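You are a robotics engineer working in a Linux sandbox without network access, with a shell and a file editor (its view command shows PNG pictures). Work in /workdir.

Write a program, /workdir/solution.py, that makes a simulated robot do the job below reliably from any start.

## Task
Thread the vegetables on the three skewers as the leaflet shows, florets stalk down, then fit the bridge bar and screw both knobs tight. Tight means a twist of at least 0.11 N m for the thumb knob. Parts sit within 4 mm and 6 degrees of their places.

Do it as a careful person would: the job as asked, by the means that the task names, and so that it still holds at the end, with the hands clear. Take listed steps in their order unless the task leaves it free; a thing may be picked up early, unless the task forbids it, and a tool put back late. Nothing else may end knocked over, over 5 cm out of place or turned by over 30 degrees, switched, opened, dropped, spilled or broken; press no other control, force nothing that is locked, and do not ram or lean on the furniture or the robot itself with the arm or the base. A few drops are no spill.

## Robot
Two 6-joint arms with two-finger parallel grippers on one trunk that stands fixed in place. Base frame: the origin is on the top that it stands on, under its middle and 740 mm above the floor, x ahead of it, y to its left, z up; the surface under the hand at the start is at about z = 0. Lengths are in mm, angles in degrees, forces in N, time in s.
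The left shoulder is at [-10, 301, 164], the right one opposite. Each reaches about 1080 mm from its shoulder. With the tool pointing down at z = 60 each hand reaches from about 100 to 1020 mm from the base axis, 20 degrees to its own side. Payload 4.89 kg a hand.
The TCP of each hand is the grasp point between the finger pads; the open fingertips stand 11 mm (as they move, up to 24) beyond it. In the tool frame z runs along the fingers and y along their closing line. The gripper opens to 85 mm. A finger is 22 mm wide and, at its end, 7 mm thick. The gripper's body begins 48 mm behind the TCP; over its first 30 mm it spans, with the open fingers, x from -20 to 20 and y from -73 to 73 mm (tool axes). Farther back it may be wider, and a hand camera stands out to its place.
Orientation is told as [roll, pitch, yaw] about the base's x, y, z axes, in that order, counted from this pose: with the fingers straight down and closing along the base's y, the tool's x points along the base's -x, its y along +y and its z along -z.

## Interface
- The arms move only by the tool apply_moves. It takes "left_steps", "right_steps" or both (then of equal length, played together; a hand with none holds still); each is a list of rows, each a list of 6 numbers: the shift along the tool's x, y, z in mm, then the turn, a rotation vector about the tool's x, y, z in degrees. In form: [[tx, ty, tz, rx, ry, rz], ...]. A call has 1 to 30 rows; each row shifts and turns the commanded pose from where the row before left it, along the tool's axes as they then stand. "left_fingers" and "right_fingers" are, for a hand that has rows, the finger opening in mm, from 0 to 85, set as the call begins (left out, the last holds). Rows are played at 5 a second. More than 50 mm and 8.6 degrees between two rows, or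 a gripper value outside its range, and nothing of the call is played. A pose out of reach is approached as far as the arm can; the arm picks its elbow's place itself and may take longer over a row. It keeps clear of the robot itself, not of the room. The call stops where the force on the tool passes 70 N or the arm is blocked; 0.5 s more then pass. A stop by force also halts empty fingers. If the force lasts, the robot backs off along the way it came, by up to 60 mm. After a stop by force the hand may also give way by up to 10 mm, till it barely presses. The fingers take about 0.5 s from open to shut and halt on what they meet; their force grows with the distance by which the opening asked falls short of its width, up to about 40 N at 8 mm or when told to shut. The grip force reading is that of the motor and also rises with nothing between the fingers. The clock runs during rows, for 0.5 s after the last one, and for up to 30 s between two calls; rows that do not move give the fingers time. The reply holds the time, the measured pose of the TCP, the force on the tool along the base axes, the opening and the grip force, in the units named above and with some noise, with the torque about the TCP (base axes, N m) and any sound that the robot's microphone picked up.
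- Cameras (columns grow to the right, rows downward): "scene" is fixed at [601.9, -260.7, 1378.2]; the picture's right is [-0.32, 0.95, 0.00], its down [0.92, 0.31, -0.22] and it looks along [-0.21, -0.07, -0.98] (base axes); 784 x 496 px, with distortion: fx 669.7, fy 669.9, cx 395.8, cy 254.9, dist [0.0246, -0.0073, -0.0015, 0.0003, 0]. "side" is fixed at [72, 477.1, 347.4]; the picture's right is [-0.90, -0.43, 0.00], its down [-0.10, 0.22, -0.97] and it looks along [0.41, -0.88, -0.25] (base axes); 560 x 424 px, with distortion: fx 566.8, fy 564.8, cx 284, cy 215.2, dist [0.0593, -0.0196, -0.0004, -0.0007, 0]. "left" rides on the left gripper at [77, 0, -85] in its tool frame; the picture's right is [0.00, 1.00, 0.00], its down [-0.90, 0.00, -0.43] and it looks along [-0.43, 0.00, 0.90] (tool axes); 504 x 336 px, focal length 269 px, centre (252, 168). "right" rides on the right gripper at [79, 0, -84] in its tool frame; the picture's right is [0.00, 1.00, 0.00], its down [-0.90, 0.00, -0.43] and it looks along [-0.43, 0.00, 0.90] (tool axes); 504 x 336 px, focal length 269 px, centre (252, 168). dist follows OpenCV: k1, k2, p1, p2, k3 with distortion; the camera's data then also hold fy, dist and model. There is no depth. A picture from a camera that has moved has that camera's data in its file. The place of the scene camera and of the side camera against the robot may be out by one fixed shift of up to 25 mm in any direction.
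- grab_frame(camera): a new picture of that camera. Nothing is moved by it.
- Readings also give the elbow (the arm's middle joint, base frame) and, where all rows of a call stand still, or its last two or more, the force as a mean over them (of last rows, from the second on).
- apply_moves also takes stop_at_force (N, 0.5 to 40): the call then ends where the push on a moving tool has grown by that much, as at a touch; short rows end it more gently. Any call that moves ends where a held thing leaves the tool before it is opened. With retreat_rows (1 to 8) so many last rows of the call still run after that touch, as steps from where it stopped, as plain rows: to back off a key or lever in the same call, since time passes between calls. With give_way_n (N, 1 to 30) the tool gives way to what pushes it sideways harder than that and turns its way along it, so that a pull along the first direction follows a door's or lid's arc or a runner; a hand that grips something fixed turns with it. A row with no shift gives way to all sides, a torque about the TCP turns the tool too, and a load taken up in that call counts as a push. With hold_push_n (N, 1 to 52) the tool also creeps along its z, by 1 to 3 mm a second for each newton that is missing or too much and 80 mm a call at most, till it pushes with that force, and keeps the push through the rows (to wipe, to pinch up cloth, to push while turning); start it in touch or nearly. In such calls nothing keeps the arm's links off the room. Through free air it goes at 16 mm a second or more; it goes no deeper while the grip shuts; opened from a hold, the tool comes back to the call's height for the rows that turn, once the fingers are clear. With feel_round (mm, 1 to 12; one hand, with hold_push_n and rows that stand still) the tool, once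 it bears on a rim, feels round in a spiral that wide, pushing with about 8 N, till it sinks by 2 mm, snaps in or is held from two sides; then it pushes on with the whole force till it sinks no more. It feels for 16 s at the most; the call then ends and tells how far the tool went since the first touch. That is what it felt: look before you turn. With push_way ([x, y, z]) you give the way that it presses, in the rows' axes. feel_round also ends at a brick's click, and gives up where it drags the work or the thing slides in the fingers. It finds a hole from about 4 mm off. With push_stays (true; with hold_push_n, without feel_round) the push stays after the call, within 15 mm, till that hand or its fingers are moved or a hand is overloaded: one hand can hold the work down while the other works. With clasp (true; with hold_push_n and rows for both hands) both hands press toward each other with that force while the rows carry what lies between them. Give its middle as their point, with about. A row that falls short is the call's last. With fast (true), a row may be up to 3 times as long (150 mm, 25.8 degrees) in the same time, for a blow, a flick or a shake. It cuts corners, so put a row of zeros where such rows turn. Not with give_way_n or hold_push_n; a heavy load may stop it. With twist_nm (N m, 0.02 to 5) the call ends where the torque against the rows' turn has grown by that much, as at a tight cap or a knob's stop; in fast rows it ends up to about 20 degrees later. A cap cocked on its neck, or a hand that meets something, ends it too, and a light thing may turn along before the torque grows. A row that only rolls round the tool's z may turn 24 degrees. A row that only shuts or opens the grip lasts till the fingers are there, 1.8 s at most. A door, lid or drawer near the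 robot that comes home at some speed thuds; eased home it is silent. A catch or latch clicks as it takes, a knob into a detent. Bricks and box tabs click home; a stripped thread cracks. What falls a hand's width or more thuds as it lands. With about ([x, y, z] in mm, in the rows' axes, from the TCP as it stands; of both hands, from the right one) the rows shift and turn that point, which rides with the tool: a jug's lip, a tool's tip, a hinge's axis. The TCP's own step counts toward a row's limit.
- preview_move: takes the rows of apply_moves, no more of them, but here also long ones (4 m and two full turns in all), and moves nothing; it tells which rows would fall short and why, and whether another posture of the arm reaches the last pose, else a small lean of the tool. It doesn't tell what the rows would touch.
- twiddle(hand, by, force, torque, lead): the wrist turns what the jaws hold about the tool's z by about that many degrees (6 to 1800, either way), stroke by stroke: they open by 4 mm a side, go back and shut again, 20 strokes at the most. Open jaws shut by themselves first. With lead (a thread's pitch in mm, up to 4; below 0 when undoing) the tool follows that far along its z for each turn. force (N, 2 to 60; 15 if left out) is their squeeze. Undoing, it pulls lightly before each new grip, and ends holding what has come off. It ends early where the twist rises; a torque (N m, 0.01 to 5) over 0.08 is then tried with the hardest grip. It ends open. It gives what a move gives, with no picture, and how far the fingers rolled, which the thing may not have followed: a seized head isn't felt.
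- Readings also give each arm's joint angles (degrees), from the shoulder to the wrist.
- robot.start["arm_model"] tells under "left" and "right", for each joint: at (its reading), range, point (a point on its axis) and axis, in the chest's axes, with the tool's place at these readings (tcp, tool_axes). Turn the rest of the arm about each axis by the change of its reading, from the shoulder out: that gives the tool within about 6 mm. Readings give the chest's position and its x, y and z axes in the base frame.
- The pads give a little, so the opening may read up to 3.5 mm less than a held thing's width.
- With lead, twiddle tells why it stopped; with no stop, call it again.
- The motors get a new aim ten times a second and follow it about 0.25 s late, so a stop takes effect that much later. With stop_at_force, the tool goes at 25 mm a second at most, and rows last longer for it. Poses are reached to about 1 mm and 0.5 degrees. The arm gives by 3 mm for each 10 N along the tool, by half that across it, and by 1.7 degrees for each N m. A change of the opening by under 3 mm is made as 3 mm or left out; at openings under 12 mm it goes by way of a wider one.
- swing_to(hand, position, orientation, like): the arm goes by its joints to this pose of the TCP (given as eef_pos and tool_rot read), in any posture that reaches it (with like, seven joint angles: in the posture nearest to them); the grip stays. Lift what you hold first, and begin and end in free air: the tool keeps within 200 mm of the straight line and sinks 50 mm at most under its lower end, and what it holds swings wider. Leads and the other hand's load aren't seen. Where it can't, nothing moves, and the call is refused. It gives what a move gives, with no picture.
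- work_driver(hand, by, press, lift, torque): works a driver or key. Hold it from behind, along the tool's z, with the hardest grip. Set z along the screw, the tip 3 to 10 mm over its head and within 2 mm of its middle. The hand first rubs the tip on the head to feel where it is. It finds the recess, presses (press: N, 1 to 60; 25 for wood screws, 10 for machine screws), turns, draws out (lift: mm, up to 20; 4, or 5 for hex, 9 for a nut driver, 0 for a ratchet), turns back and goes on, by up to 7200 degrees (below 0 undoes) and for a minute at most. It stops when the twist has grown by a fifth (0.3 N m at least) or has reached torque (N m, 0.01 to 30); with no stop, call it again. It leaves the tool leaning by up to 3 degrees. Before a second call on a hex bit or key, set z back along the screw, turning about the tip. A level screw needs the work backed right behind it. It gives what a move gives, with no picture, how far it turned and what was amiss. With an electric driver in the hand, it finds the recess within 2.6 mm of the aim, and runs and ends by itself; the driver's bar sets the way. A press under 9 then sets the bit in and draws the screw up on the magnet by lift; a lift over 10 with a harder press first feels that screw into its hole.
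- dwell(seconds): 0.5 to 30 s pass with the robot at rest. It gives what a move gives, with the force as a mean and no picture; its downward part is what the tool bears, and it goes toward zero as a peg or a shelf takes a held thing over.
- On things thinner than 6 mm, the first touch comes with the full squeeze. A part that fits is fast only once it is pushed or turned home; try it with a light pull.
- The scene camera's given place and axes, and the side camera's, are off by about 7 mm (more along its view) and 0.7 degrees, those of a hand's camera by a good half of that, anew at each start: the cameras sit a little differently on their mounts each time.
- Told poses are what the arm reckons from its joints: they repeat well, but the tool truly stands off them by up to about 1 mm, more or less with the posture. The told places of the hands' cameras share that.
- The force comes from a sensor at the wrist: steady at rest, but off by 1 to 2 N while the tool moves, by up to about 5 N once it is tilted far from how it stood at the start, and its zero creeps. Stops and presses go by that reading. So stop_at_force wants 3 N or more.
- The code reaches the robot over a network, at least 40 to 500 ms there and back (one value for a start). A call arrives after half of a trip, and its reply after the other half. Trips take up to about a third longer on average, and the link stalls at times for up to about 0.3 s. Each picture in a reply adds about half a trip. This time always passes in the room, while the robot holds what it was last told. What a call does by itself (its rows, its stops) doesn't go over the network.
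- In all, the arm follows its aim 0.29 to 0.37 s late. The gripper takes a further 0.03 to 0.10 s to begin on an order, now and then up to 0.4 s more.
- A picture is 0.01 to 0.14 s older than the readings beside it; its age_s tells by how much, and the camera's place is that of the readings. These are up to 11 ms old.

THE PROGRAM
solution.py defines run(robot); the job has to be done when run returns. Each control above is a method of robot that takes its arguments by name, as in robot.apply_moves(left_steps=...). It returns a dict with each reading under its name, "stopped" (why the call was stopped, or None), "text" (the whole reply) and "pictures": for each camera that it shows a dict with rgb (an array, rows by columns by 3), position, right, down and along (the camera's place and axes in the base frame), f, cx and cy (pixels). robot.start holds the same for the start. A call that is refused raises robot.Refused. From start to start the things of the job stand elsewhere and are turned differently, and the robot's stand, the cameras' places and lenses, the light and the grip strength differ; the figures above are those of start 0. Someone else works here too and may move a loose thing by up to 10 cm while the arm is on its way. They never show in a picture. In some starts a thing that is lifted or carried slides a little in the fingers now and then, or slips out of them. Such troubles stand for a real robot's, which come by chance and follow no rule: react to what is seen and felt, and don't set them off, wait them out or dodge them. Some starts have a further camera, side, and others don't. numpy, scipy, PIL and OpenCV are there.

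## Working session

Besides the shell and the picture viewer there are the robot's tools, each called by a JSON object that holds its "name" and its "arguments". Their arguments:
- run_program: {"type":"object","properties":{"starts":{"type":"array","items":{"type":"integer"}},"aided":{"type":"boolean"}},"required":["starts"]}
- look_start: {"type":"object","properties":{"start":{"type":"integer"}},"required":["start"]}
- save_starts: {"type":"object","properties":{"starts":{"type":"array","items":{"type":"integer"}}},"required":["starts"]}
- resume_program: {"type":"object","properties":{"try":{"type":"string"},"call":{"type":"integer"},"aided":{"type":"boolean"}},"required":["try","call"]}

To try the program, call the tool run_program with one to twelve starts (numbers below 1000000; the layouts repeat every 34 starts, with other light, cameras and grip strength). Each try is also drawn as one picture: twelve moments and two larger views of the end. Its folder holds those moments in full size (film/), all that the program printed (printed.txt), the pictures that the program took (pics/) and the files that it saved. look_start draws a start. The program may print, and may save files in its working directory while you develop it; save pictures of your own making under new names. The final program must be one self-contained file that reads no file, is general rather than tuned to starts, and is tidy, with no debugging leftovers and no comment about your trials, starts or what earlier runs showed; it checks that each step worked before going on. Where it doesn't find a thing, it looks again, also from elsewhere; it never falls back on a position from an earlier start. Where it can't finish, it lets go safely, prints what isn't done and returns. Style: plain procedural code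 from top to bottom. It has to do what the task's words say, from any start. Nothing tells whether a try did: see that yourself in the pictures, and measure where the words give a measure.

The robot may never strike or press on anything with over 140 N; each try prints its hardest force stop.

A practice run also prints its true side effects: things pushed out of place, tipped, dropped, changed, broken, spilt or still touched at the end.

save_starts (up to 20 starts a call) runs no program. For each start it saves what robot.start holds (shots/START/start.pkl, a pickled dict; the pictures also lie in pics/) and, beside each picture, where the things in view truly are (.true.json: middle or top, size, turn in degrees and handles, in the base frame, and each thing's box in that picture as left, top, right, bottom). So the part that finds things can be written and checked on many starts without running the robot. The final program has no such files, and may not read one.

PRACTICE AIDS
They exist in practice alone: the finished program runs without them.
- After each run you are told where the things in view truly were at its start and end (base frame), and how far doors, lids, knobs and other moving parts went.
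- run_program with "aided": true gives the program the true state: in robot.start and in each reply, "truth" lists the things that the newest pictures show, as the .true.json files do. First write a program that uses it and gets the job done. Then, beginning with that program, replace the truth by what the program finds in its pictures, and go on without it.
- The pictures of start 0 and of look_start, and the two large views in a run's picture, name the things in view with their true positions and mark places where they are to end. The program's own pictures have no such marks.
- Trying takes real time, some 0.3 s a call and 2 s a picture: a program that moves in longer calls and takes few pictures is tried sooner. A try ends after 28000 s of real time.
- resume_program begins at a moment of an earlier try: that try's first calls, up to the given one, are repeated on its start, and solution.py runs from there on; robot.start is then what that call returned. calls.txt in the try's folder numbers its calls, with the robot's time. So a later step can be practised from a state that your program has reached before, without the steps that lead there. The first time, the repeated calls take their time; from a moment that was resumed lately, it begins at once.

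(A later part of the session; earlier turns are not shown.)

{"name": "run_program", "arguments": {"starts": [12], "aided": true}}

```text
start 12: the program ran to its end; ended at 125 s after 95 calls; force stops 0; side effects: none; picture: runs/011_start12/film.png
truly, at the start (base frame, mm): roasting stand middle [368.0, -140.0, 62.0], turned -90.0 degrees; corn cob round middle [124.0, -23.0, 11.0], turned -92.0 degrees; pepper square middle [233.0, -132.0, 6.0], turned 102.0 degrees; courgette round middle [164.0, 122.0, 10.0], turned -33.0 degrees; cored floret middle [547.0, -452.0, 16.0], turned 52.0 degrees; courgette round middle [262.0, 50.0, 18.0], turned 11.0 degrees; cored floret middle [283.0, -357.0, 24.0], turned -57.0 degrees; corn cob round middle [203.0, -56.0, 11.0], turned -121.0 degrees; pepper square middle [284.0, -465.0, 6.0], turned -81.0 degrees; pepper square middle [372.0, -328.0, 14.0], turned 157.0 degrees; courgette round middle [382.0, 228.0, 10.0], turned -124.0 degrees; cored floret middle [83.0, -260.0, 16.0], turned -124.0 degrees; corn cob round middle [400.0, 48.0, 19.0], turned -64.0 degrees; bridge bar middle [468.0, -171.0, 5.0], turned 79.0 degrees; thumb knob middle [265.0, -71.0, 9.0], turned 96.0 degrees; thumb knob middle [207.0, -275.0, 9.0], turned 180.0 degrees
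truly, at the end (base frame, mm): roasting stand middle [368.0, -140.0, 62.0], turned -90.0 degrees; corn cob round middle [124.0, -23.0, 11.0], turned -92.0 degrees; pepper square middle [233.0, -132.0, 6.0], turned 102.0 degrees; courgette round middle [164.0, 122.0, 10.0], turned -33.0 degrees; cored floret middle [547.0, -452.0, 16.0], turned 52.0 degrees; courgette round middle [262.0, 50.0, 18.0], turned 11.0 degrees; cored floret middle [283.0, -357.0, 24.0], turned -57.0 degrees; corn cob round middle [203.0, -56.0, 11.0], turned -121.0 degrees; pepper square middle [284.0, -465.0, 6.0], turned -81.0 degrees; pepper square middle [372.0, -328.0, 14.0], turned 157.0 degrees; courgette round middle [382.0, 228.0, 10.0], turned -124.0 degrees; cored floret middle [83.0, -260.0, 16.0], turned -124.0 degrees; corn cob round middle [400.0, 48.0, 19.0], turned -64.0 degrees; bridge bar middle [468.0, -171.0, 5.0], turned 79.0 degrees; thumb knob middle [265.0, -71.0, 9.0], turned 96.0 degrees; thumb knob middle [207.0, -275.0, 9.0], turned 180.0 degrees
  35   measure_stand FAILED v9
  35  survey False wall -540.0 leaflets [[537.0, -345.0, 93.0], [572.0, 381.0, 522.0]] parts {'corn': 0, 'courgette': 0, 'pepper': 0, 'floret': 0, 'knob': 0, 'bar': 0}
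  82   measure_stand FAILED v21
  82  survey False wall -549.0 leaflets [[543.0, -345.0, 93.0], [572.0, 381.0, 522.0]] parts {'corn': 0, 'courgette': 0, 'pepper': 0, 'floret': 0, 'knob': 0, 'bar': 0}
 124   measure_stand FAILED v32
 124  survey False wall -549.0 leaflets [[543.0, -345.0, 72.0], [572.0, 381.0, 522.0]] parts {'corn': 0, 'courgette': 0, 'pepper': 0, 'floret': 0, 'knob': 0, 'bar': 0}
Not done: the stand was not found
real 98 s cpu 8 s
```

```bash
cd /workdir && ls . src w runs && wc -l src/* && cat w/build.sh && cat src/a_head.py src/b_arm.py
```

```text
.:
__pycache__
pics
runs
shots
solution.py
src
start0
w

runs:
003_start12
004_start12
005_start0
006_start20
006_start3
006_start6
007_start12
008_start12
009_start6
010_start12
011_start12

src:
a_head.py
b_arm.py
c_view.py
d_calib.py
e_fit.py
f_find.py
g_survey.py
h_grasp.py
i_thread.py
j_job.py

w:
a.png
b.png
build.sh
c.png
cal_006_start20.pkl
cal_006_start3.pkl
cal_006_start6.pkl
cam.py
d.png
dev_base.py
dev_data.py
dev_grip.py
dev_phys.py
ds.py
kin0.py
lib0.py
mont.py
stat.py
t1.py
t2.py
t_cal.py
t_cal2.py
t_plan.py
truth.py
z_dev.py
   78 src/a_head.py
  308 src/b_arm.py
  158 src/c_view.py
   62 src/d_calib.py
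  110 src/e_fit.py
  175 src/f_find.py
   84 src/g_survey.py
  224 src/h_grasp.py
  140 src/i_thread.py
   59 src/j_job.py
 1398 total
cd /workdir; if [ "$1" = final ]; then cat src/[a-y]_*.py > solution.py; else cat src/[a-y]_*.py w/z_dev.py $1 > solution.py; fi; python -m py_compile solution.py && wc -l solution.py
"""Thread the vegetables on the three skewers, fit the bridge bar and screw both knobs tight.

Lengths are in mm, angles in degrees. A pose is a 4 x 4 matrix in the base frame. A part's own
frame lies in its middle, with z along its hole.
"""
import itertools

import cv2
import numpy as np
from scipy import ndimage, optimize
from scipy.sparse import csgraph
from scipy.spatial.transform import Rotation

UP = np.array([0.0, 0.0, 1.0])
TOOL_DOWN = np.diag([-1.0, 1.0, -1.0])

# The leaflet's steps 2 to 5, each from the reader's left to the right.
LAYERS = [("corn", "courgette", "pepper"),
          ("pepper", "floret", "courgette"),
          ("courgette", "corn", "floret"),
          ("floret", "pepper", "corn")]

HEIGHT = {"corn": 22.0, "courgette": 20.0, "pepper": 12.0, "floret": 32.0, "knob": 17.0, "bar": 10.0}
WIDTH = {"corn": 43.0, "courgette": 40.0, "pepper": 36.0, "floret": 41.0, "knob": 27.0, "bar": 22.0}
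BAR_LENGTH = 164.0
SKEWER_PITCH = 66.0
SKEWER_TOP = 124.0
COLLAR_TOP = 16.0
BOARD_TOP = 8.0
TRAY_FLOOR = 4.0


# ---------------------------------------------------------------- poses

def unit(v):
    return v / np.maximum(np.linalg.norm(v, axis=-1, keepdims=True), 1e-9)


def make_pose(place, axes=np.eye(3)):
    place, axes = np.asarray(place, float), np.asarray(axes, float)
    pose = np.zeros(np.broadcast_shapes(place.shape[:-1], axes.shape[:-2]) + (4, 4))
    pose[..., :3, :3], pose[..., :3, 3], pose[..., 3, 3] = axes, place, 1.0
    return pose


def turn(vector):
    return Rotation.from_rotvec(vector, degrees=True).as_matrix()


def turn_between(axes, other):
    return Rotation.from_matrix(axes.T @ other).as_rotvec(degrees=True)


def shifted(pose, by):
    return make_pose(pose[..., :3, 3] + by, pose[..., :3, :3])


def carry(pose, points):
    return points @ np.swapaxes(pose[..., :3, :3], -1, -2) + pose[..., None, :3, 3]


def tool_axes(roll, pitch, yaw):
    return Rotation.from_euler("xyz", [roll, pitch, yaw], degrees=True).as_matrix() @ TOOL_DOWN


def distance(pose, other):
    """How far apart two poses are, seen from above."""
    return np.linalg.norm(pose[:2, 3] - other[:2, 3])


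def heading(pose):
    return np.degrees(np.arctan2(pose[1, 0], pose[0, 0]))


def tilt(pose):
    return np.degrees(np.arccos(np.clip(pose[..., 2, 2], -1, 1)))


# ---------------------------------------------------------------- the arms and what they must keep clear of

SIDE = {"left": -1, "right": 1}
OTHER = {"left": "right", "right": "left"}
UPPER_ARM, FOREARM, WRIST_OFFSET, WRIST_LINK, TOOL_LENGTH = 425.0, 392.0, 134.0, 100.0, 242.0
JOINT_LOW = np.array([-165.0, -90.0, 16.0, -60.0, 22.0, -171.0])
JOINT_HIGH = np.array([165.0, 108.0, 161.0, 265.0, 158.0, 171.0])
JOINT_SWEEP = np.array([10.0, 10.0, 8.0, 5.0, 4.0, 1.5])
PARKED = {"left": np.array([-15.0, -15.0, 95.0, 80.0, 90.0, 0.0]),
          "right": np.array([75.0, 0.0, 40.0, 40.0, 90.0, 0.0])}
PALM = -48.0
MAST = [((0, 0, 0), (0, 0, 90), 50), ((65, 0, 112), (-115, 0, 112), 40), ((5, 0, 115), (-250, 0, 1050), 30)]


def fingertip(opening):
    """How far the fingertips stand beyond the TCP."""
    return np.sqrt(57.5 ** 2 - (opening / 2 - 5.5) ** 2) - 33.0


def arm_links(cell, hand, joints):
    """The tool's poses, and the links as (end, end, radius), for rows of joint angles."""
    q, side = np.radians(np.atleast_2d(joints)), SIDE[hand]
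    swing = side * q[:, 0]
    ahead = np.stack([np.cos(swing), np.sin(swing), 0 * swing], 1)
    across = side * np.cross(UP, ahead)
    pitch = q[:, 1] + q[:, 2] - q[:, 3]
    upper, fore, link = [np.sin(a)[:, None] * ahead + np.cos(a)[:, None] * UP
                         for a in (q[:, 1], q[:, 1] + q[:, 2], pitch + np.pi / 2)]
    shoulder = cell["shoulder"][hand] + 0 * ahead
    elbow = shoulder + UPPER_ARM * upper
    wrist1 = elbow + FOREARM * fore
    wrist2 = wrist1 + WRIST_OFFSET * across
    wrist3 = wrist2 + WRIST_LINK * link
    bend = np.stack([pitch, -side * (q[:, 4] - np.pi / 2), -side * q[:, 5]], 1)
    axes = (Rotation.from_rotvec(swing[:, None] * UP) * Rotation.from_euler("YXZ", bend)).as_matrix() @ TOOL_DOWN
    along = axes[:, :, 2]
    links = [(shoulder - 130 * UP, shoulder + 30 * UP, 64), (shoulder, shoulder + 168 * across, 64),
             (shoulder + 138 * across, elbow + 138 * across, 54), (elbow + 168 * across, elbow + 10 * across, 64),
             (elbow + 7 * across, wrist1 + 7 * across, 43), (wrist1 - 28 * across, wrist2, 43),
             (wrist2 - 33 * link, wrist3, 43), (wrist3 - 33 * along, wrist3 + 125 * along, 42)]
    return make_pose(wrist3 + TOOL_LENGTH * along, axes), links


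def solve_joints(cell, hand, poses):
    """Joint angles for these tool poses, and which of the poses are in reach."""
    poses, side = np.reshape(poses, (-1, 4, 4)), SIDE[hand]
    wrist = poses[:, :3, 3] - TOOL_LENGTH * poses[:, :3, 2] - cell["shoulder"][hand]
    out = np.sqrt(np.maximum(wrist[:, 0] ** 2 + wrist[:, 1] ** 2 - WRIST_OFFSET ** 2, 0))
    swing = np.arctan2(wrist[:, 1], wrist[:, 0]) - side * np.arctan2(WRIST_OFFSET, out)
    m = Rotation.from_rotvec(-swing[:, None] * UP).as_matrix() @ poses[:, :3, :3] @ TOOL_DOWN
    pitch = np.arctan2(m[:, 0, 2], m[:, 2, 2])
    r, z = out - WRIST_LINK * np.cos(pitch), wrist[:, 2] + WRIST_LINK * np.sin(pitch)
    elbow = np.arccos(np.clip((r * r + z * z - UPPER_ARM ** 2 - FOREARM ** 2) / (2 * UPPER_ARM * FOREARM), -1, 1))
    lift = np.arctan2(r, z) - np.arctan2(FOREARM * np.sin(elbow), UPPER_ARM + FOREARM * np.cos(elbow))
    q = np.degrees(np.stack([side * swing, lift, elbow, lift + elbow - pitch,
                             np.pi / 2 + side * np.arcsin(np.clip(m[:, 1, 2], -1, 1)),
                             -side * np.arctan2(m[:, 1, 0], m[:, 1, 1])], 1))
    return q, (out > 70) & np.all((q >= JOINT_LOW) & (q <= JOINT_HIGH), axis=1)


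def hand_balls(opening):
    """Balls (x, y, z, radius) in the tool frame that cover the gripper; the fingers' come first."""
    y, tip = opening / 2, fingertip(opening)
    balls = [(x, s * (y + 6), tip - back, 6.5) for s in (-1, 1) for x in (-5, 5) for back in (6.5, 17, 28)]
    for s in (-1, 1):
        balls += [(0, s * (y + 9), tip - 44, 15), (0, s * (y + 22), tip - 52, 14), (0, s * 55, -82, 17),
                  (0, s * (y + 77) / 2, (tip - 134) / 2, 15), (0, s * (y + 20) / 2, (tip - 128) / 2, 21),
                  (0, s * 20, -76, 27), (-42, s * 9, -92, 18), (-42, s * 9, -112, 18)]
    return np.array(balls + [(81, 0, -99, 23), (52, 0, -114, 14)], float)


def load_balls(kind, grip):
    """Balls in the tool frame that cover a held part."""
    if kind == "bar":
        middles, radius = [(x, 0, 0) for x in np.linspace(-72, 72, 9)], 13.0
    else:
        radius = min(HEIGHT[kind], 20.0) / 2 + 1
        ring = WIDTH[kind] / 2 - radius + 2
        middles = [(ring * np.cos(a), ring * np.sin(a), z) for a in np.arange(8) * np.pi / 4
                   for z in {radius - 1 - HEIGHT[kind] / 2, HEIGHT[kind] / 2 - radius + 1}]
    return np.c_[carry(grip, np.array(middles, float)), np.full(len(middles), radius)]


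def rod_distance(points, end, other_end):
    along = np.asarray(other_end, float) - end
    offset = points - end
    share = np.clip(np.sum(offset * along, -1) / np.maximum(np.sum(along * along, -1), 1e-9), 0, 1)
    return np.linalg.norm(offset - share[..., None] * along, axis=-1)


def skewer_foot(stand, index):
    return carry(stand, np.array([[(index - 1) * SKEWER_PITCH, 0.0, 0.0]]))[0]


def stack_top(cell, index):
    return COLLAR_TOP + sum(HEIGHT[kind] for kind in cell["stacks"][index])


def room_distance(cell, points):
    """Distance from the walls, from the standing leaflets and from the mast."""
    x, y, z = np.moveaxis(points, -1, 0)
    gap = np.minimum(cell["far_wall"] - x, y - cell["side_wall"])
    for front, low, high in cell["leaflets"]:
        beside = np.maximum(np.maximum(low - y, y - high), 0)
        slope = np.maximum((front - x) * 0.89 + z * 0.45, np.maximum(z - 270, front - x))
        gap = np.minimum(gap, np.where(slope > 0, np.hypot(slope, beside), np.where(beside > 0, beside, slope)))
    for end, other_end, radius in MAST:
        gap = np.minimum(gap, rod_distance(points, np.array(end), other_end) - radius)
    return gap


def stand_distance(cell, points, spare=None):
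    """Distance from the stand and from what is threaded on it, but for the skewer that is worked on."""
    if cell["stand"] is None:
        return np.full(points.shape[:-1], np.inf)
    x, y, z = np.moveaxis((points - cell["stand"][:3, 3]) @ cell["stand"][:3, :3], -1, 0)
    outside = np.maximum(abs(x) - 101, abs(y) - 46)
    gap = np.hypot(outside, np.maximum(z - 10, 0)) - 4
    gap = np.where(outside < 0, np.minimum(gap, z - TRAY_FLOOR), gap)
    for index, stack in enumerate(cell["stacks"]):
        if index != spare:
            off = np.hypot(x - (index - 1) * SKEWER_PITCH, y)
            skewer = (14.0, SKEWER_TOP + 8) if cell["bar_on"] else (3.5, SKEWER_TOP)
            for radius, height in (skewer, (23.0 if stack else 12.0, stack_top(cell, index))):
                gap = np.minimum(gap, np.hypot(np.maximum(off - radius, 0), np.maximum(z - height, 0)))
    return gap


def clearance(cell, hand, joints, opening, load=None, spare=None, floor=0.0):
    """For each row of joint angles, the least room that is left beyond the usual margins."""
    pose, links = arm_links(cell, hand, joints)
    balls = hand_balls(opening) if load is None else np.vstack([hand_balls(opening), load])
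    points, radii = [carry(pose, balls[:, :3])], [balls[:, 3]]
    for (end, other_end, radius), count in zip(links[:0:-1], (6, 5, 6, 10, 5, 10, 4)):
        points.append(end[:, None] + np.linspace(0, 1, count)[:, None] * (other_end - end)[:, None])
        radii.append(np.full(count, radius + 8.0))
    points, radii = np.concatenate(points, 1), np.concatenate(radii)
    gap = np.minimum(room_distance(cell, points) - 6, stand_distance(cell, points, spare) - 2)
    gap = np.minimum(gap, points[..., 2] - floor)
    other_pose, other_links = arm_links(cell, OTHER[hand], joints_of(cell, OTHER[hand]))
    hand_rod = (other_pose[:, :3, 3] - 30 * other_pose[:, :3, 2], other_pose[:, :3, 3] - 90 * other_pose[:, :3, 2], 95)
    for end, other_end, radius in other_links + [hand_rod]:
        gap = np.minimum(gap, rod_distance(points, end[0], other_end[0]) - radius - 6)
    for count, own in ((len(balls) + 11, links[:3]), (len(balls), links[3:6])):
        for end, other_end, radius in own:
            near = rod_distance(points[:, :count], end[:, None], other_end[:, None]) - radius - 4
            gap[:, :count] = np.minimum(gap[:, :count], near)
    for shoulder in cell["shoulder"].values():
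        off = np.linalg.norm(points[..., :2] - shoulder[:2], axis=-1)
        gap = np.minimum(gap, np.hypot(np.maximum(off - 80, 0), np.maximum(points[..., 2] - 30, 0)))
    return np.min(gap - radii, axis=1)


def joint_line(start, end, step=12.0):
    count = max(1, int(np.ceil(np.linalg.norm((end - start) * JOINT_SWEEP) / step)))
    return start + np.linspace(0, 1, count + 1)[:, None] * (end - start)


def find_path(cell, hand, goal, opening, load=None):
    """Postures that lead from where the arm is to the goal through free air, or None."""
    start = joints_of(cell, hand)
    ends = np.array([start, goal])
    end_room = clearance(cell, hand, ends, opening, load, floor=50.0)

    def free(a, b):
        line = joint_line(a, b)
        away = np.linalg.norm((line[:, None] - ends) * JOINT_SWEEP, axis=2)
        wanted = np.minimum(12.0, np.min(end_room - 1.5 + 0.04 * away, axis=1))
        wrist = arm_links(cell, hand, line)[1][7][0] - cell["shoulder"][hand]
        if np.any(np.hypot(wrist[:, 0], wrist[:, 1]) < 1.1 * WRIST_OFFSET):
            return False
        return bool(np.all(clearance(cell, hand, line, opening, load, floor=50.0) >= wanted))

    if free(start, goal):
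        return [start, goal]
    dice = np.random.default_rng(0)
    poses = arm_links(cell, hand, ends)[0]
    raised, reached = solve_joints(cell, hand, [shifted(poses, [-back, 0, up]) for up in (40, 90, 160) for back in (0, 60)])
    nodes = np.vstack([ends, raised[reached]])
    blocked = set()
    for spread in (0.3, 0.7, 1.2, 1.8):
        extra = start + dice.random((300, 6)) * (goal - start) + spread * dice.normal(size=(300, 6)) * [25, 25, 25, 25, 15, 30]
        extra[:, 3] = extra[:, 1] + extra[:, 2] - spread * dice.normal(size=300) * 20
        extra = extra[np.all((extra > JOINT_LOW) & (extra < JOINT_HIGH), axis=1)]
        nodes = np.vstack([nodes, extra[clearance(cell, hand, extra, opening, load, floor=50.0) > 15][:40]])
        cost = np.linalg.norm((nodes[:, None] - nodes) * JOINT_SWEEP, axis=2) + 60
        checked = set()
        for _ in range(400):
            for a, b in blocked:
                cost[a, b] = cost[b, a] = 0
            before = csgraph.dijkstra(cost, indices=1, return_predecessors=True)[1]
            if before[0] < 0:
                break
            chain = [0]
            while chain[-1] != 1:
                chain.append(before[chain[-1]])
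            for edge in zip(chain, chain[1:]):
                if edge not in checked and not free(nodes[edge[0]], nodes[edge[1]]):
                    blocked.add(edge)
                    break
                checked.add(edge)
            else:
                return list(nodes[chain])
    return None


def straight_line(start, end, step=45.0):
    spin = turn_between(start[:3, :3], end[:3, :3])
    shift = end[:3, 3] - start[:3, 3]
    count = max(1, int(np.ceil(max(np.linalg.norm(shift) / step, np.linalg.norm(spin) / 8.0))))
    share = np.arange(1, count + 1)[:, None] / count
    return make_pose(start[:3, 3] + share * shift, start[:3, :3] @ turn(share * spin))


# ---------------------------------------------------------------- moving

STILL = [0.0] * 6


def joints_of(cell, hand):
    return np.delete(cell["reading"][hand + "_joint angles"], 2).astype(float)


def as_if_parked(cell, hand):
    return dict(cell, reading=dict(cell["reading"], **{hand + "_joint angles": np.insert(PARKED[hand], 2, 0)}))


def feasible(cell, hand, poses, opening, load=None, spare=None, floor=0.0):
    """The room that is left at each of these tool poses; far below 0 where one is out of reach."""
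    joints, reached = solve_joints(cell, hand, poses)
    room = np.full(len(joints), -999.0)
    if reached.any():
        room[reached] = clearance(cell, hand, joints[reached], opening, load, spare, floor)
    return room.reshape(np.shape(poses)[:-2])


def pose_of(cell, hand):
    return make_pose(cell["reading"][hand + "_eef_pos"], tool_axes(*cell["reading"][hand + "_tool_rot"]))


def opening_of(cell, hand):
    return cell["reading"][hand + "_gripper_width"]


def rows_along(start, poses):
    steps = np.linalg.inv(np.concatenate([[start], poses[:-1]])) @ poses
    return np.c_[steps[:, :3, 3], Rotation.from_matrix(steps[:, :3, :3]).as_rotvec(degrees=True)].tolist()


def play(cell, hand, rows, fingers=None, **options):
    """Plays the rows. Returns why they were stopped, or None."""
    if fingers is not None:
        options[hand + "_fingers"] = float(np.clip(fingers, 0, 85))
    for first in range(0, len(rows), 30):
        cell["reading"] = cell["robot"].apply_moves(**{hand + "_steps": rows[first:first + 30]}, **options)
        if cell["reading"]["stopped"]:
            break
    return cell["reading"]["stopped"]


def set_fingers(cell, hand, opening):
    play(cell, hand, [STILL] * 3, opening)


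def move_straight(cell, hand, pose, step=45.0, **options):
    start = pose_of(cell, hand)
    return play(cell, hand, rows_along(start, straight_line(start, pose, step)) + [STILL] * 2, **options)


def path_poses(cell, hand, path):
    """The tool's poses along a chain of postures, each a row's length from the last."""
    fine = arm_links(cell, hand, np.vstack([joint_line(a, b, 3.0)[1:] for a, b in zip(path, path[1:])]))[0]
    steps = np.array(rows_along(fine[0], fine))
    length = np.cumsum(np.maximum(np.linalg.norm(steps[:, :3], axis=1) / 42, np.linalg.norm(steps[:, 3:], axis=1) / 7.2))
    marks = np.linspace(0, length[-1], int(np.ceil(length[-1])) + 1)[1:] if length[-1] > 0 else length[-1:]
    return fine[np.minimum(np.searchsorted(length, marks), len(fine) - 1)]


def robot_agrees(cell, hand, poses):
    """Asks the robot whether it can go through these poses without meeting itself."""
    keep = np.unique(np.linspace(0, len(poses) - 1, min(len(poses), 30)).round().astype(int))
    try:
        reply = cell["robot"].preview_move(**{hand + "_steps": rows_along(pose_of(cell, hand), poses[keep])})
    except cell["robot"].Refused:
        return True
    return "fall short" not in reply["text"]


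def travel(cell, hand, goal, fingers=None, load=None, onward=None):
    """Takes the tool through free air to a pose. Returns whether it got there."""
    joints, reached = solve_joints(cell, hand, goal)
    path = find_path(cell, hand, joints[0], max(opening_of(cell, hand), fingers or 0), load) if reached[0] else None
    if path is None:
        return False
    poses = path_poses(cell, hand, path)
    if not robot_agrees(cell, hand, poses if onward is None else np.concatenate([poses, onward])):
        return False
    poses = np.concatenate([straight_line(pose_of(cell, hand), poses[0]), poses[1:]])
    stopped = play(cell, hand, rows_along(pose_of(cell, hand), poses) + [STILL] * 2, fingers)
    return not stopped and np.linalg.norm(pose_of(cell, hand)[:3, 3] - goal[:3, 3]) < 8


def park(cell, hand):
    if np.abs(joints_of(cell, hand) - PARKED[hand]).max() < 4:
        return True
    return travel(cell, hand, arm_links(cell, hand, PARKED[hand])[0][0])
```

```bash
cd /workdir && cat src/c_view.py src/d_calib.py src/e_fit.py
```

```text
# ---------------------------------------------------------------- pictures

WOOD_TINT = np.array([0.22, -0.28])
BALL = unit(np.array([way for way in itertools.product((-1.0, 0.0, 1.0), repeat=3) if any(way)]))


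def camera_pose(picture):
    axes = np.array([picture["right"], picture["down"], picture["along"]], float).T
    return make_pose(picture["position"], Rotation.from_matrix(axes).as_matrix())


def project(view, points):
    local = (points - view["eye"][:3, 3]) @ view["eye"][:3, :3]
    return view["f"] * local[..., :2] / np.maximum(local[..., 2:], 1.0) + view["middle"]


def rays(view, pixels):
    flat = (np.asarray(pixels, float) - view["middle"]) / view["f"]
    return unit(np.concatenate([flat, np.ones_like(flat[..., :1])], -1)) @ view["eye"][:3, :3].T


def sample(image, pixels):
    """The image's values at these places, between the pixels too; 0 outside."""
    where = np.clip(pixels - 0.5, -10, 5000).astype(np.float32).reshape(-1, pixels.shape[-2], 2)
    values = cv2.remap(np.asarray(image, np.float32), where, None, cv2.INTER_LINEAR)
    return values.reshape(pixels.shape[:-1] + image.shape[2:])


def blot_out(mask, view, points):
    """Clears the pixels that a convex body with these corners hides."""
    points = np.asarray(points, float)
    points = points[(points - view["eye"][:3, 3]) @ view["eye"][:3, 2] > 15]
    if len(points) > 2:
        pixels = np.clip((project(view, points) - 0.5) * 16, -3e5, 3e5).round().astype(np.int32)
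        cv2.fillConvexPoly(mask, cv2.convexHull(pixels), 0, shift=4)


def colour_gains(images):
    """Gains that make white neutral and give the table its usual brightness."""
    pixels = np.vstack([cv2.blur(image.astype(np.float32), (5, 5))[::3, ::3].reshape(-1, 3) for image in images])
    pixels = pixels[(pixels.max(1) > 60) & (pixels.max(1) < 245)] + 1
    tint = np.log(pixels[:, ::2] / pixels[:, 1:2])
    counts = ndimage.gaussian_filter(np.histogram2d(*tint.T, bins=200, range=[[-1, 1], [-1, 1]])[0], 2.5)
    pairs = counts * np.roll(counts, -np.round(WOOD_TINT * 100).astype(int), (0, 1))
    white = (np.array(np.unravel_index(np.argmax(pairs), pairs.shape)) - 99.5) / 100
    wood = np.linalg.norm(tint - white - WOOD_TINT, axis=1) < 0.08
    return np.exp([-white[0], 0, -white[1]]) * 105 / np.median(pixels[wood, 1])


def clear_of_robot(view):
    """The pixels that neither the fingers nor the arms hide."""
    y, tip = view["opening"] / 2, fingertip(view["opening"])
    mask = np.ones(view["raw"].shape[:2], np.uint8)
    for side in (-1, 1):
        for wide, ys, zs in ((11, (0, 8), (0, -38)), (9, (0, 13), (-7, -38)), (16, (1, 34), (-38, -60))):
            corners = [(x, side * (y + b), tip + c) for x in (-wide, wide) for b in ys for c in zs]
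            blot_out(mask, view, carry(view["tool"], np.array(corners)))
    for end, other_end, radius in view["arms"] + MAST:
        blot_out(mask, view, (np.linspace(end, other_end, 6)[:, None] + radius * BALL).reshape(-1, 3))
    return mask


def make_view(cell, hand, picture):
    """A hand camera's picture with even colours and with the camera's corrected place."""
    view = {"hand": hand, "raw": picture["rgb"], "told": camera_pose(picture), "f": picture["f"],
            "middle": np.array([picture["cx"], picture["cy"]]), "opening": opening_of(cell, hand),
            "tool": camera_pose(picture) @ np.linalg.inv(cell["mount"][hand]),
            "arms": [(end[0], other_end[0], radius) for arm in SIDE
                     for end, other_end, radius in arm_links(cell, arm, joints_of(cell, arm))[1][:4 if arm == hand else 8]]}
    develop(cell, view)
    return view


def ramp(values, zero, one):
    return np.clip((values - zero) / (one - zero), 0, 1)


def colour_maps(rgb):
    """For each material, how much each pixel looks like it, from 0 to 1."""
    soft = cv2.GaussianBlur(rgb, (0, 0), 0.8) + 4
    light = soft[..., 1]
    red, blue = [np.log(soft[..., k] / light) * (1 + 0.55 * ramp(light, 130, 235)) for k in (0, 2)]
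    green = -red - 0.82 * blue
    plain = ramp(abs(green), 0.11, 0.06)
    maps = {"wood": plain * ramp(red, 0.08, 0.13) * ramp(light, 22, 32),
            "white": ramp(abs(green), 0.055, 0.03) * ramp(abs(red), 0.08, 0.05) * ramp(light, 60, 85),
            "tray": ramp(blue - red, 0.07, 0.16) * ramp(green, 0.3, 0.2) * ramp(green, -0.2, -0.12),
            "corn": ramp(red, 0.1, 0.17) * ramp(red, 0.6, 0.48) * ramp(green, 0.1, 0.2) * ramp(light, 32, 48),
            "pale": ramp(red, 0.17, 0.12) * ramp(green, 0.025, 0.06) * ramp(light, 45, 70),
            "peel": ramp(red, 0.22, 0.15) * ramp(green, 0.09, 0.17) * ramp(light, 85, 60),
            "pepper": ramp(green, -0.25, -0.55) * ramp(blue, -0.55, -0.4),
            "knob": ramp(light, 105, 75) * ramp(red, 0.15, 0.08) * ramp(blue - red, 0.2, 0.13) * ramp(green, 0.15, 0.09)}
    maps["flesh"] = maps["pale"] * ramp(green, 0.11, 0.16)
    maps["courgette"] = np.maximum(maps["peel"], maps["flesh"] * ramp(red + 0.13 * blue, 0.025, 0.005))
    maps["floret"] = maps["pale"] * ramp(green, 0.17, 0.12)
    maps["knob"] = np.maximum(maps["knob"], ramp(light, 45, 30) * ramp(abs(green), 0.25, 0.15))
    maps["metal"] = ramp(abs(green), 0.1, 0.05) * ramp(abs(red), 0.12, 0.07) * ramp(light, 35, 55)
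    return maps


def develop(cell, view):
    hand = view["hand"]
    view["eye"] = view["told"] @ cell["camera_error"][hand]
    gains = cell["gains"][hand].astype(np.float32)
    view["rgb"] = np.minimum(view["raw"] * gains, 255 * gains.min())
    view["maps"] = colour_maps(view["rgb"])
    view["tone"] = np.sqrt(cv2.GaussianBlur(view["rgb"], (0, 0), 0.6))
    margin = 5 if hand in cell["calibrated"] else 25
    view["free"] = cv2.erode(clear_of_robot(view), cv2.getStructuringElement(cv2.MORPH_ELLIPSE, (margin, margin)))


def look(cell, hand):
    return make_view(cell, hand, cell["robot"].grab_frame(camera=hand)["pictures"][hand])


def sight_is_free(cell, hand, joints, target):
    """For rows of joint angles: whether nothing big stands between the hand's camera and the target."""
    pose, links = arm_links(cell, hand, joints)
    eye = (pose @ cell["mount"][hand])[:, :3, 3]
    line = target + np.linspace(0.12, 0.9, 12)[:, None] * (eye - target)[:, None]
    gap = room_distance(cell, line)
    if cell["stand"] is not None and np.linalg.norm(target - cell["stand"][:3, 3]) > 75:
        gap = np.minimum(gap, stand_distance(cell, line) + 6)
    for end, other_end, radius in links[:4] + arm_links(cell, OTHER[hand], joints_of(cell, OTHER[hand]))[1]:
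        gap = np.minimum(gap, rod_distance(line, end[:, None], other_end[:, None]) - radius)
    return gap.min(axis=1) > 14


def viewpoints(cell, hand, target, away, earlier=(), slant=25.0):
    """Tool poses that show the target from a side other than the earlier views', the handiest first."""
    mount = cell["mount"][hand]
    axes = np.array([tool_axes(roll, pitch, yaw) for yaw in range(-180, 180, 20) for pitch in (-35, -18, 0, 22, 45)
                     for roll in (-25, 0, 25)])
    spots = unit(np.array([[x, y, 1.0] for x in (-0.4, 0, 0.4) for y in (-0.25, 0.0)])) * away
    ways = (axes @ mount[:3, :3] @ spots.T).transpose(0, 2, 1).reshape(-1, 3)
    axes, off_middle = np.repeat(axes, len(spots), axis=0), np.tile(np.linalg.norm(spots[:, :2], axis=1) / away, len(axes))
    poses = make_pose(target - ways - axes @ mount[:3, 3], axes)
    joints, good = solve_joints(cell, hand, poses)
    steep = np.degrees(np.arccos(-ways[:, 2] / away))
    cost = (np.linalg.norm((joints - joints_of(cell, hand)) * JOINT_SWEEP, axis=1) / 25 + abs(steep - slant)
            + 15 * off_middle + 0.2 * np.degrees(np.arccos(np.clip(-axes[:, 2, 2], -1, 1))))
    for view in earlier:
        apart = np.degrees(np.arccos(np.clip(unit(ways) @ unit(target - view["eye"][:3, 3]), -1, 1)))
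        cost += 2.5 * np.maximum(42 - apart, 0)
    order = [k for k in np.argsort(cost) if good[k] and steep[k] < 58][:500]
    if not order:
        return poses[:0]
    good = (clearance(cell, hand, joints[order], 85.0, floor=52.0) > 5) & sight_is_free(cell, hand, joints[order], target)
    return poses[order][good]


def look_at(cell, hand, target, away, earlier=(), slant=25.0, fingers=85.0, load=None):
    for pose in viewpoints(cell, hand, target, away, earlier, slant)[:40:8]:
        if travel(cell, hand, pose, fingers, load):
            return look(cell, hand)
    return None


# ---------------------------------------------------------------- how a hand's camera sits on its mount

def features(view):
    if "features" not in view:
        grey = np.clip(view["rgb"].mean(2), 0, 255).astype(np.uint8)
        finder = cv2.SIFT_create(700, contrastThreshold=0.02, enable_precise_upscale=True)
        points, looks = finder.detectAndCompute(grey, cv2.erode(view["free"], np.ones((9, 9), np.uint8)))
        view["features"] = np.reshape([point.pt for point in points], (-1, 2)) + 0.5, looks
    return view["features"]


def meeting(eye, way, other_eye, other_way):
    """For pairs of sight lines: by how much they miss each other (radians), and where they come closest."""
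    base = other_eye - eye
    normal, other_normal = np.cross(unit(base), way), np.cross(unit(base), other_way)
    miss = np.sum(normal * other_way, -1) / np.sqrt(np.sum(normal ** 2 + other_normal ** 2, -1) + 1e-9)
    across = np.cross(way, other_way)
    reach = np.sum(np.cross(base, other_way) * across, -1) / (np.sum(across ** 2, -1) + 1e-12)
    return miss, eye + reach[..., None] * way


def shared_points(view, other):
    """The pixels at which two views show the same spots."""
    (pixels, looks), (other_pixels, other_looks) = features(view), features(other)
    if min(len(pixels), len(other_pixels)) < 10 or np.linalg.norm(view["eye"][:3, 3] - other["eye"][:3, 3]) < 30:
        return np.zeros((0, 2, 2))
    pairs = np.reshape([(pixels[best.queryIdx], other_pixels[best.trainIdx])
                        for best, second in cv2.BFMatcher().knnMatch(looks, other_looks, k=2)
                        if best.distance < 0.75 * second.distance], (-1, 2, 2))
    miss, spots = meeting(view["eye"][:3, 3], rays(view, pairs[:, 0]), other["eye"][:3, 3], rays(other, pairs[:, 1]))
    return pairs[(abs(miss) < 0.035) & (spots[:, 2] > -40) & (spots[:, 2] < 0.8 * view["eye"][2, 3])]


def calibrate(cell, hand, views):
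    """Finds the camera's true place on the hand, as that at which the views' sight lines meet best."""
    told, ways, weights = [], [], []
    for view, other in itertools.combinations(views, 2):
        pairs = shared_points(view, other)
        if len(pairs) >= 10:
            told += [(view["told"], other["told"])] * len(pairs)
            ways += list(unit(np.concatenate([(pairs - view["middle"]) / view["f"], np.ones((len(pairs), 2, 1))], -1)))
            weights += [view["f"] * min(1.0, np.sqrt(40 / len(pairs)))] * len(pairs)
    if len(told) < 60:
        return False
    told, ways = np.array(told), np.array(ways)

    def misses(error):
        eyes = told @ make_pose(error[:3], turn(error[3:]))
        sight = np.einsum("nkij,nkj->nki", eyes[..., :3, :3], ways)
        return np.r_[weights * meeting(eyes[:, 0, :3, 3], sight[:, 0], eyes[:, 1, :3, 3], sight[:, 1])[0],
                     error / [15, 15, 15, 1.5, 1.5, 1.5]]

    error = np.zeros(6)
    for scale in (2.0, 0.3):
        error = optimize.least_squares(misses, error, loss="cauchy", f_scale=scale).x
    cell["camera_error"][hand] = make_pose(error[:3], turn(error[3:]))
    cell["calibrated"].add(hand)
    for view in views:
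        develop(cell, view)
    return True


# ---------------------------------------------------------------- fitting a shape to its edges in the pictures

def rings(*levels, x=0.0, half=(0.0, 0.0)):
    """Points on circles (radius, z) round the z axis; with half, on rectangles with corners that round."""
    angle = (np.arange(32) + 0.5) * np.pi / 16
    way = np.c_[np.cos(angle), np.sin(angle)]
    return np.vstack([np.c_[radius * way + np.sign(way) * half + [x, 0], np.full(32, z)] for radius, z in levels])


def both_faces(radius, z, material, role, **shape):
    return [(rings((radius, side * z), **shape), material, role) for side in (1, -1)]


# Each shape is a list of convex pieces: their points, their material, and what they are.
SHAPE = {
    "corn": [(rings((19.6, -11), (20.8, -8), (20.8, 8), (19.6, 11)), "corn", "body")]
    + both_faces(15.3, 11, "pale", "face") + both_faces(3.7, 11, "pale", "hole"),
    "courgette": [(rings((19.5, -10), (19.5, 10)), "courgette", "body")]
    + both_faces(19.0, 10, "flesh", "face") + both_faces(3.7, 10, "pale", "hole"),
    "pepper": [(rings((5.5, -6), (7.5, -3), (7.5, 2), (4.5, 6), half=(10.3, 10.3)), "pepper", "body")]
    + both_faces(0.8, 6, "pepper", "hole", half=(2.7, 2.7)),
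    "floret": [(rings((14, -6), (18, -3), (19.3, 2), (18, 7), (14, 12), (7, 15.5)), "floret", "body"),
               (rings((10.5, -16), (11.5, -8)), "pale", "body"), (rings((3.9, 15.5)), "pale", "hole"),
               (rings((3.9, -16)), "pale", "hole"), (rings((10.5, -16)), "flesh", "face")],
    "knob": [(rings((13.3, -8.5), (13.3, 7), (9, 8.5)), "knob", "body")],
    "bar": both_faces(0.1, 5, "metal", "face", half=(81.9, 10.9))
    + [hole for x in (-SKEWER_PITCH, 0, SKEWER_PITCH) for hole in both_faces(3.9, 5, "metal", "hole", x=x)],
    "stand": [(rings((14, 14), half=(91, 36)), "tray", "body")]}


def corners_of(kind, pose):
    return carry(pose, np.vstack([points for points, _, _ in SHAPE[kind]]))


def contours(kind, pose, view):
    """Where the shape's edges should show: points on them, their outward directions, material and role."""
    found, hulls = [], []
    eye = (view["eye"][:3, 3] - pose[:3, 3]) @ pose[:3, :3]
    for points, material, role in SHAPE[kind]:
        if role != "body" and unit(eye - points.mean(0))[2] * np.sign(points[0, 2]) < 0.3:
            continue
        points = carry(pose, points)
        pixels = project(view, points).astype(np.float32)
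        order = cv2.convexHull(pixels, returnPoints=False)[:, 0]
        sides = pixels[np.roll(order, -1)] - pixels[order]
        run = np.r_[0, np.cumsum(np.linalg.norm(sides, axis=1) + 1e-6)]
        count = int(np.clip(run[-1] / 4, 12, 140))
        marks = (np.arange(count) + 0.5) * run[-1] / count
        side = np.searchsorted(run, marks) - 1
        share = ((marks - run[side]) / np.diff(run)[side])[:, None]
        points = (1 - share) * points[order[side]] + share * points[np.roll(order, -1)[side]]
        found.append((points, unit(sides[side] @ [[0, -1], [1, 0]]), material, role))
        hulls.append(pixels[order] if role == "body" else None)
    for number, (points, outward, material, role) in enumerate(found):
        pixels = project(view, points)
        shown = np.min([sample(view["free"], pixels + step * outward) for step in (-3, 3)], axis=0) > 0.9
        for other, hull in enumerate(hulls):
            if role == "body" and hull is not None and other != number:
                shown &= [cv2.pointPolygonTest(hull, pixel, False) < 0 for pixel in (pixels + 2 * outward).tolist()]
        if shown.any():
            yield points[shown], outward[shown], material, role


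def nearest_edges(view, pixels, outward, material, role, reach):
    """How far out from these pixels the material's edge truly lies, and how plain it is there, from 0 to 1."""
    steps = np.arange(-2 * reach - 5, 2 * reach + 6) / 2
    line = pixels[:, None] + steps[:, None] * outward[:, None]
    tone, inside = sample(view["tone"], line), sample(view["maps"][material], line)
    rise = tone[:, 7:-3] - tone[:, 3:-7]
    if role == "hole":
        strength = np.maximum(rise.sum(-1), 0) / 1.7 * (0.3 + 0.7 * inside[:, 10:])
    else:
        strength = np.linalg.norm(rise, axis=-1) * np.maximum(inside[:, :-10] - 0.85 * inside[:, 10:], 0)
    steps = steps[5:-5]
    best = np.argmax(strength / (1 + (steps / reach) ** 2), axis=1)
    peak = strength[np.arange(len(best)), best]
    near = np.maximum(strength - 0.6 * peak[:, None], 0) * (abs(steps - steps[best][:, None]) <= 1.5) + 1e-9
    return near @ steps / near.sum(1), ramp(peak, 0.1, 0.7)


def fit_shape(kind, pose, views, slack, reaches=(12, 8, 5, 4, 3, 3), slack_axes=np.eye(3)):
    """Moves the shape from this pose till its edges lie on those in the views. slack tells how far it may be
    off along and about the axes. Returns the pose and, for each role, the share of edges that agree."""
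    first = pose
    stiff = np.diag(1 / np.asarray(slack, float)) @ np.kron(np.eye(2), slack_axes.T)
    for reach in reaches:
        slopes, offsets, weights, roles = [np.zeros((0, 6))], [[]], [[]], []
        for view in views:
            for points, outward, material, role in contours(kind, pose, view):
                pixels = project(view, points)
                offset, plain = nearest_edges(view, pixels, outward, material, role, reach)
                slope = np.stack([np.sum((project(view, points + 0.1 * axis) - pixels) * outward, 1) * 10 for axis in np.eye(3)], 1)
                slopes.append(np.c_[slope, np.radians(np.cross(points - pose[:3, 3], slope))])
                offsets.append(offset)
                weights.append(plain)
                roles += [role] * len(points)
        slopes, offsets, weights, roles = np.vstack(slopes), np.hstack(offsets), np.hstack(weights), np.array(roles)
        strayed = np.r_[pose[:3, 3] - first[:3, 3], turn_between(pose[:3, :3].T, first[:3, :3].T)]
        change = np.zeros(6)
        for _ in range(4):
            trust = 0.4 * weights / (1 + ((offsets - slopes @ change) / (reach / 3)) ** 2)
            change = np.linalg.solve((slopes.T * trust) @ slopes + stiff.T @ stiff,
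                                     (slopes.T * trust) @ offsets - stiff.T @ stiff @ strayed)
        pose = make_pose(pose[:3, 3] + change[:3], turn(change[3:]) @ pose[:3, :3])
    agree = weights / (1 + ((offsets - slopes @ change) / 1.5) ** 4)
    scores = {role: float(agree[roles == role].mean()) for role in set(roles)}
    scores["all"] = float(agree.sum() / (len(agree) + 3))
    return pose, scores
```

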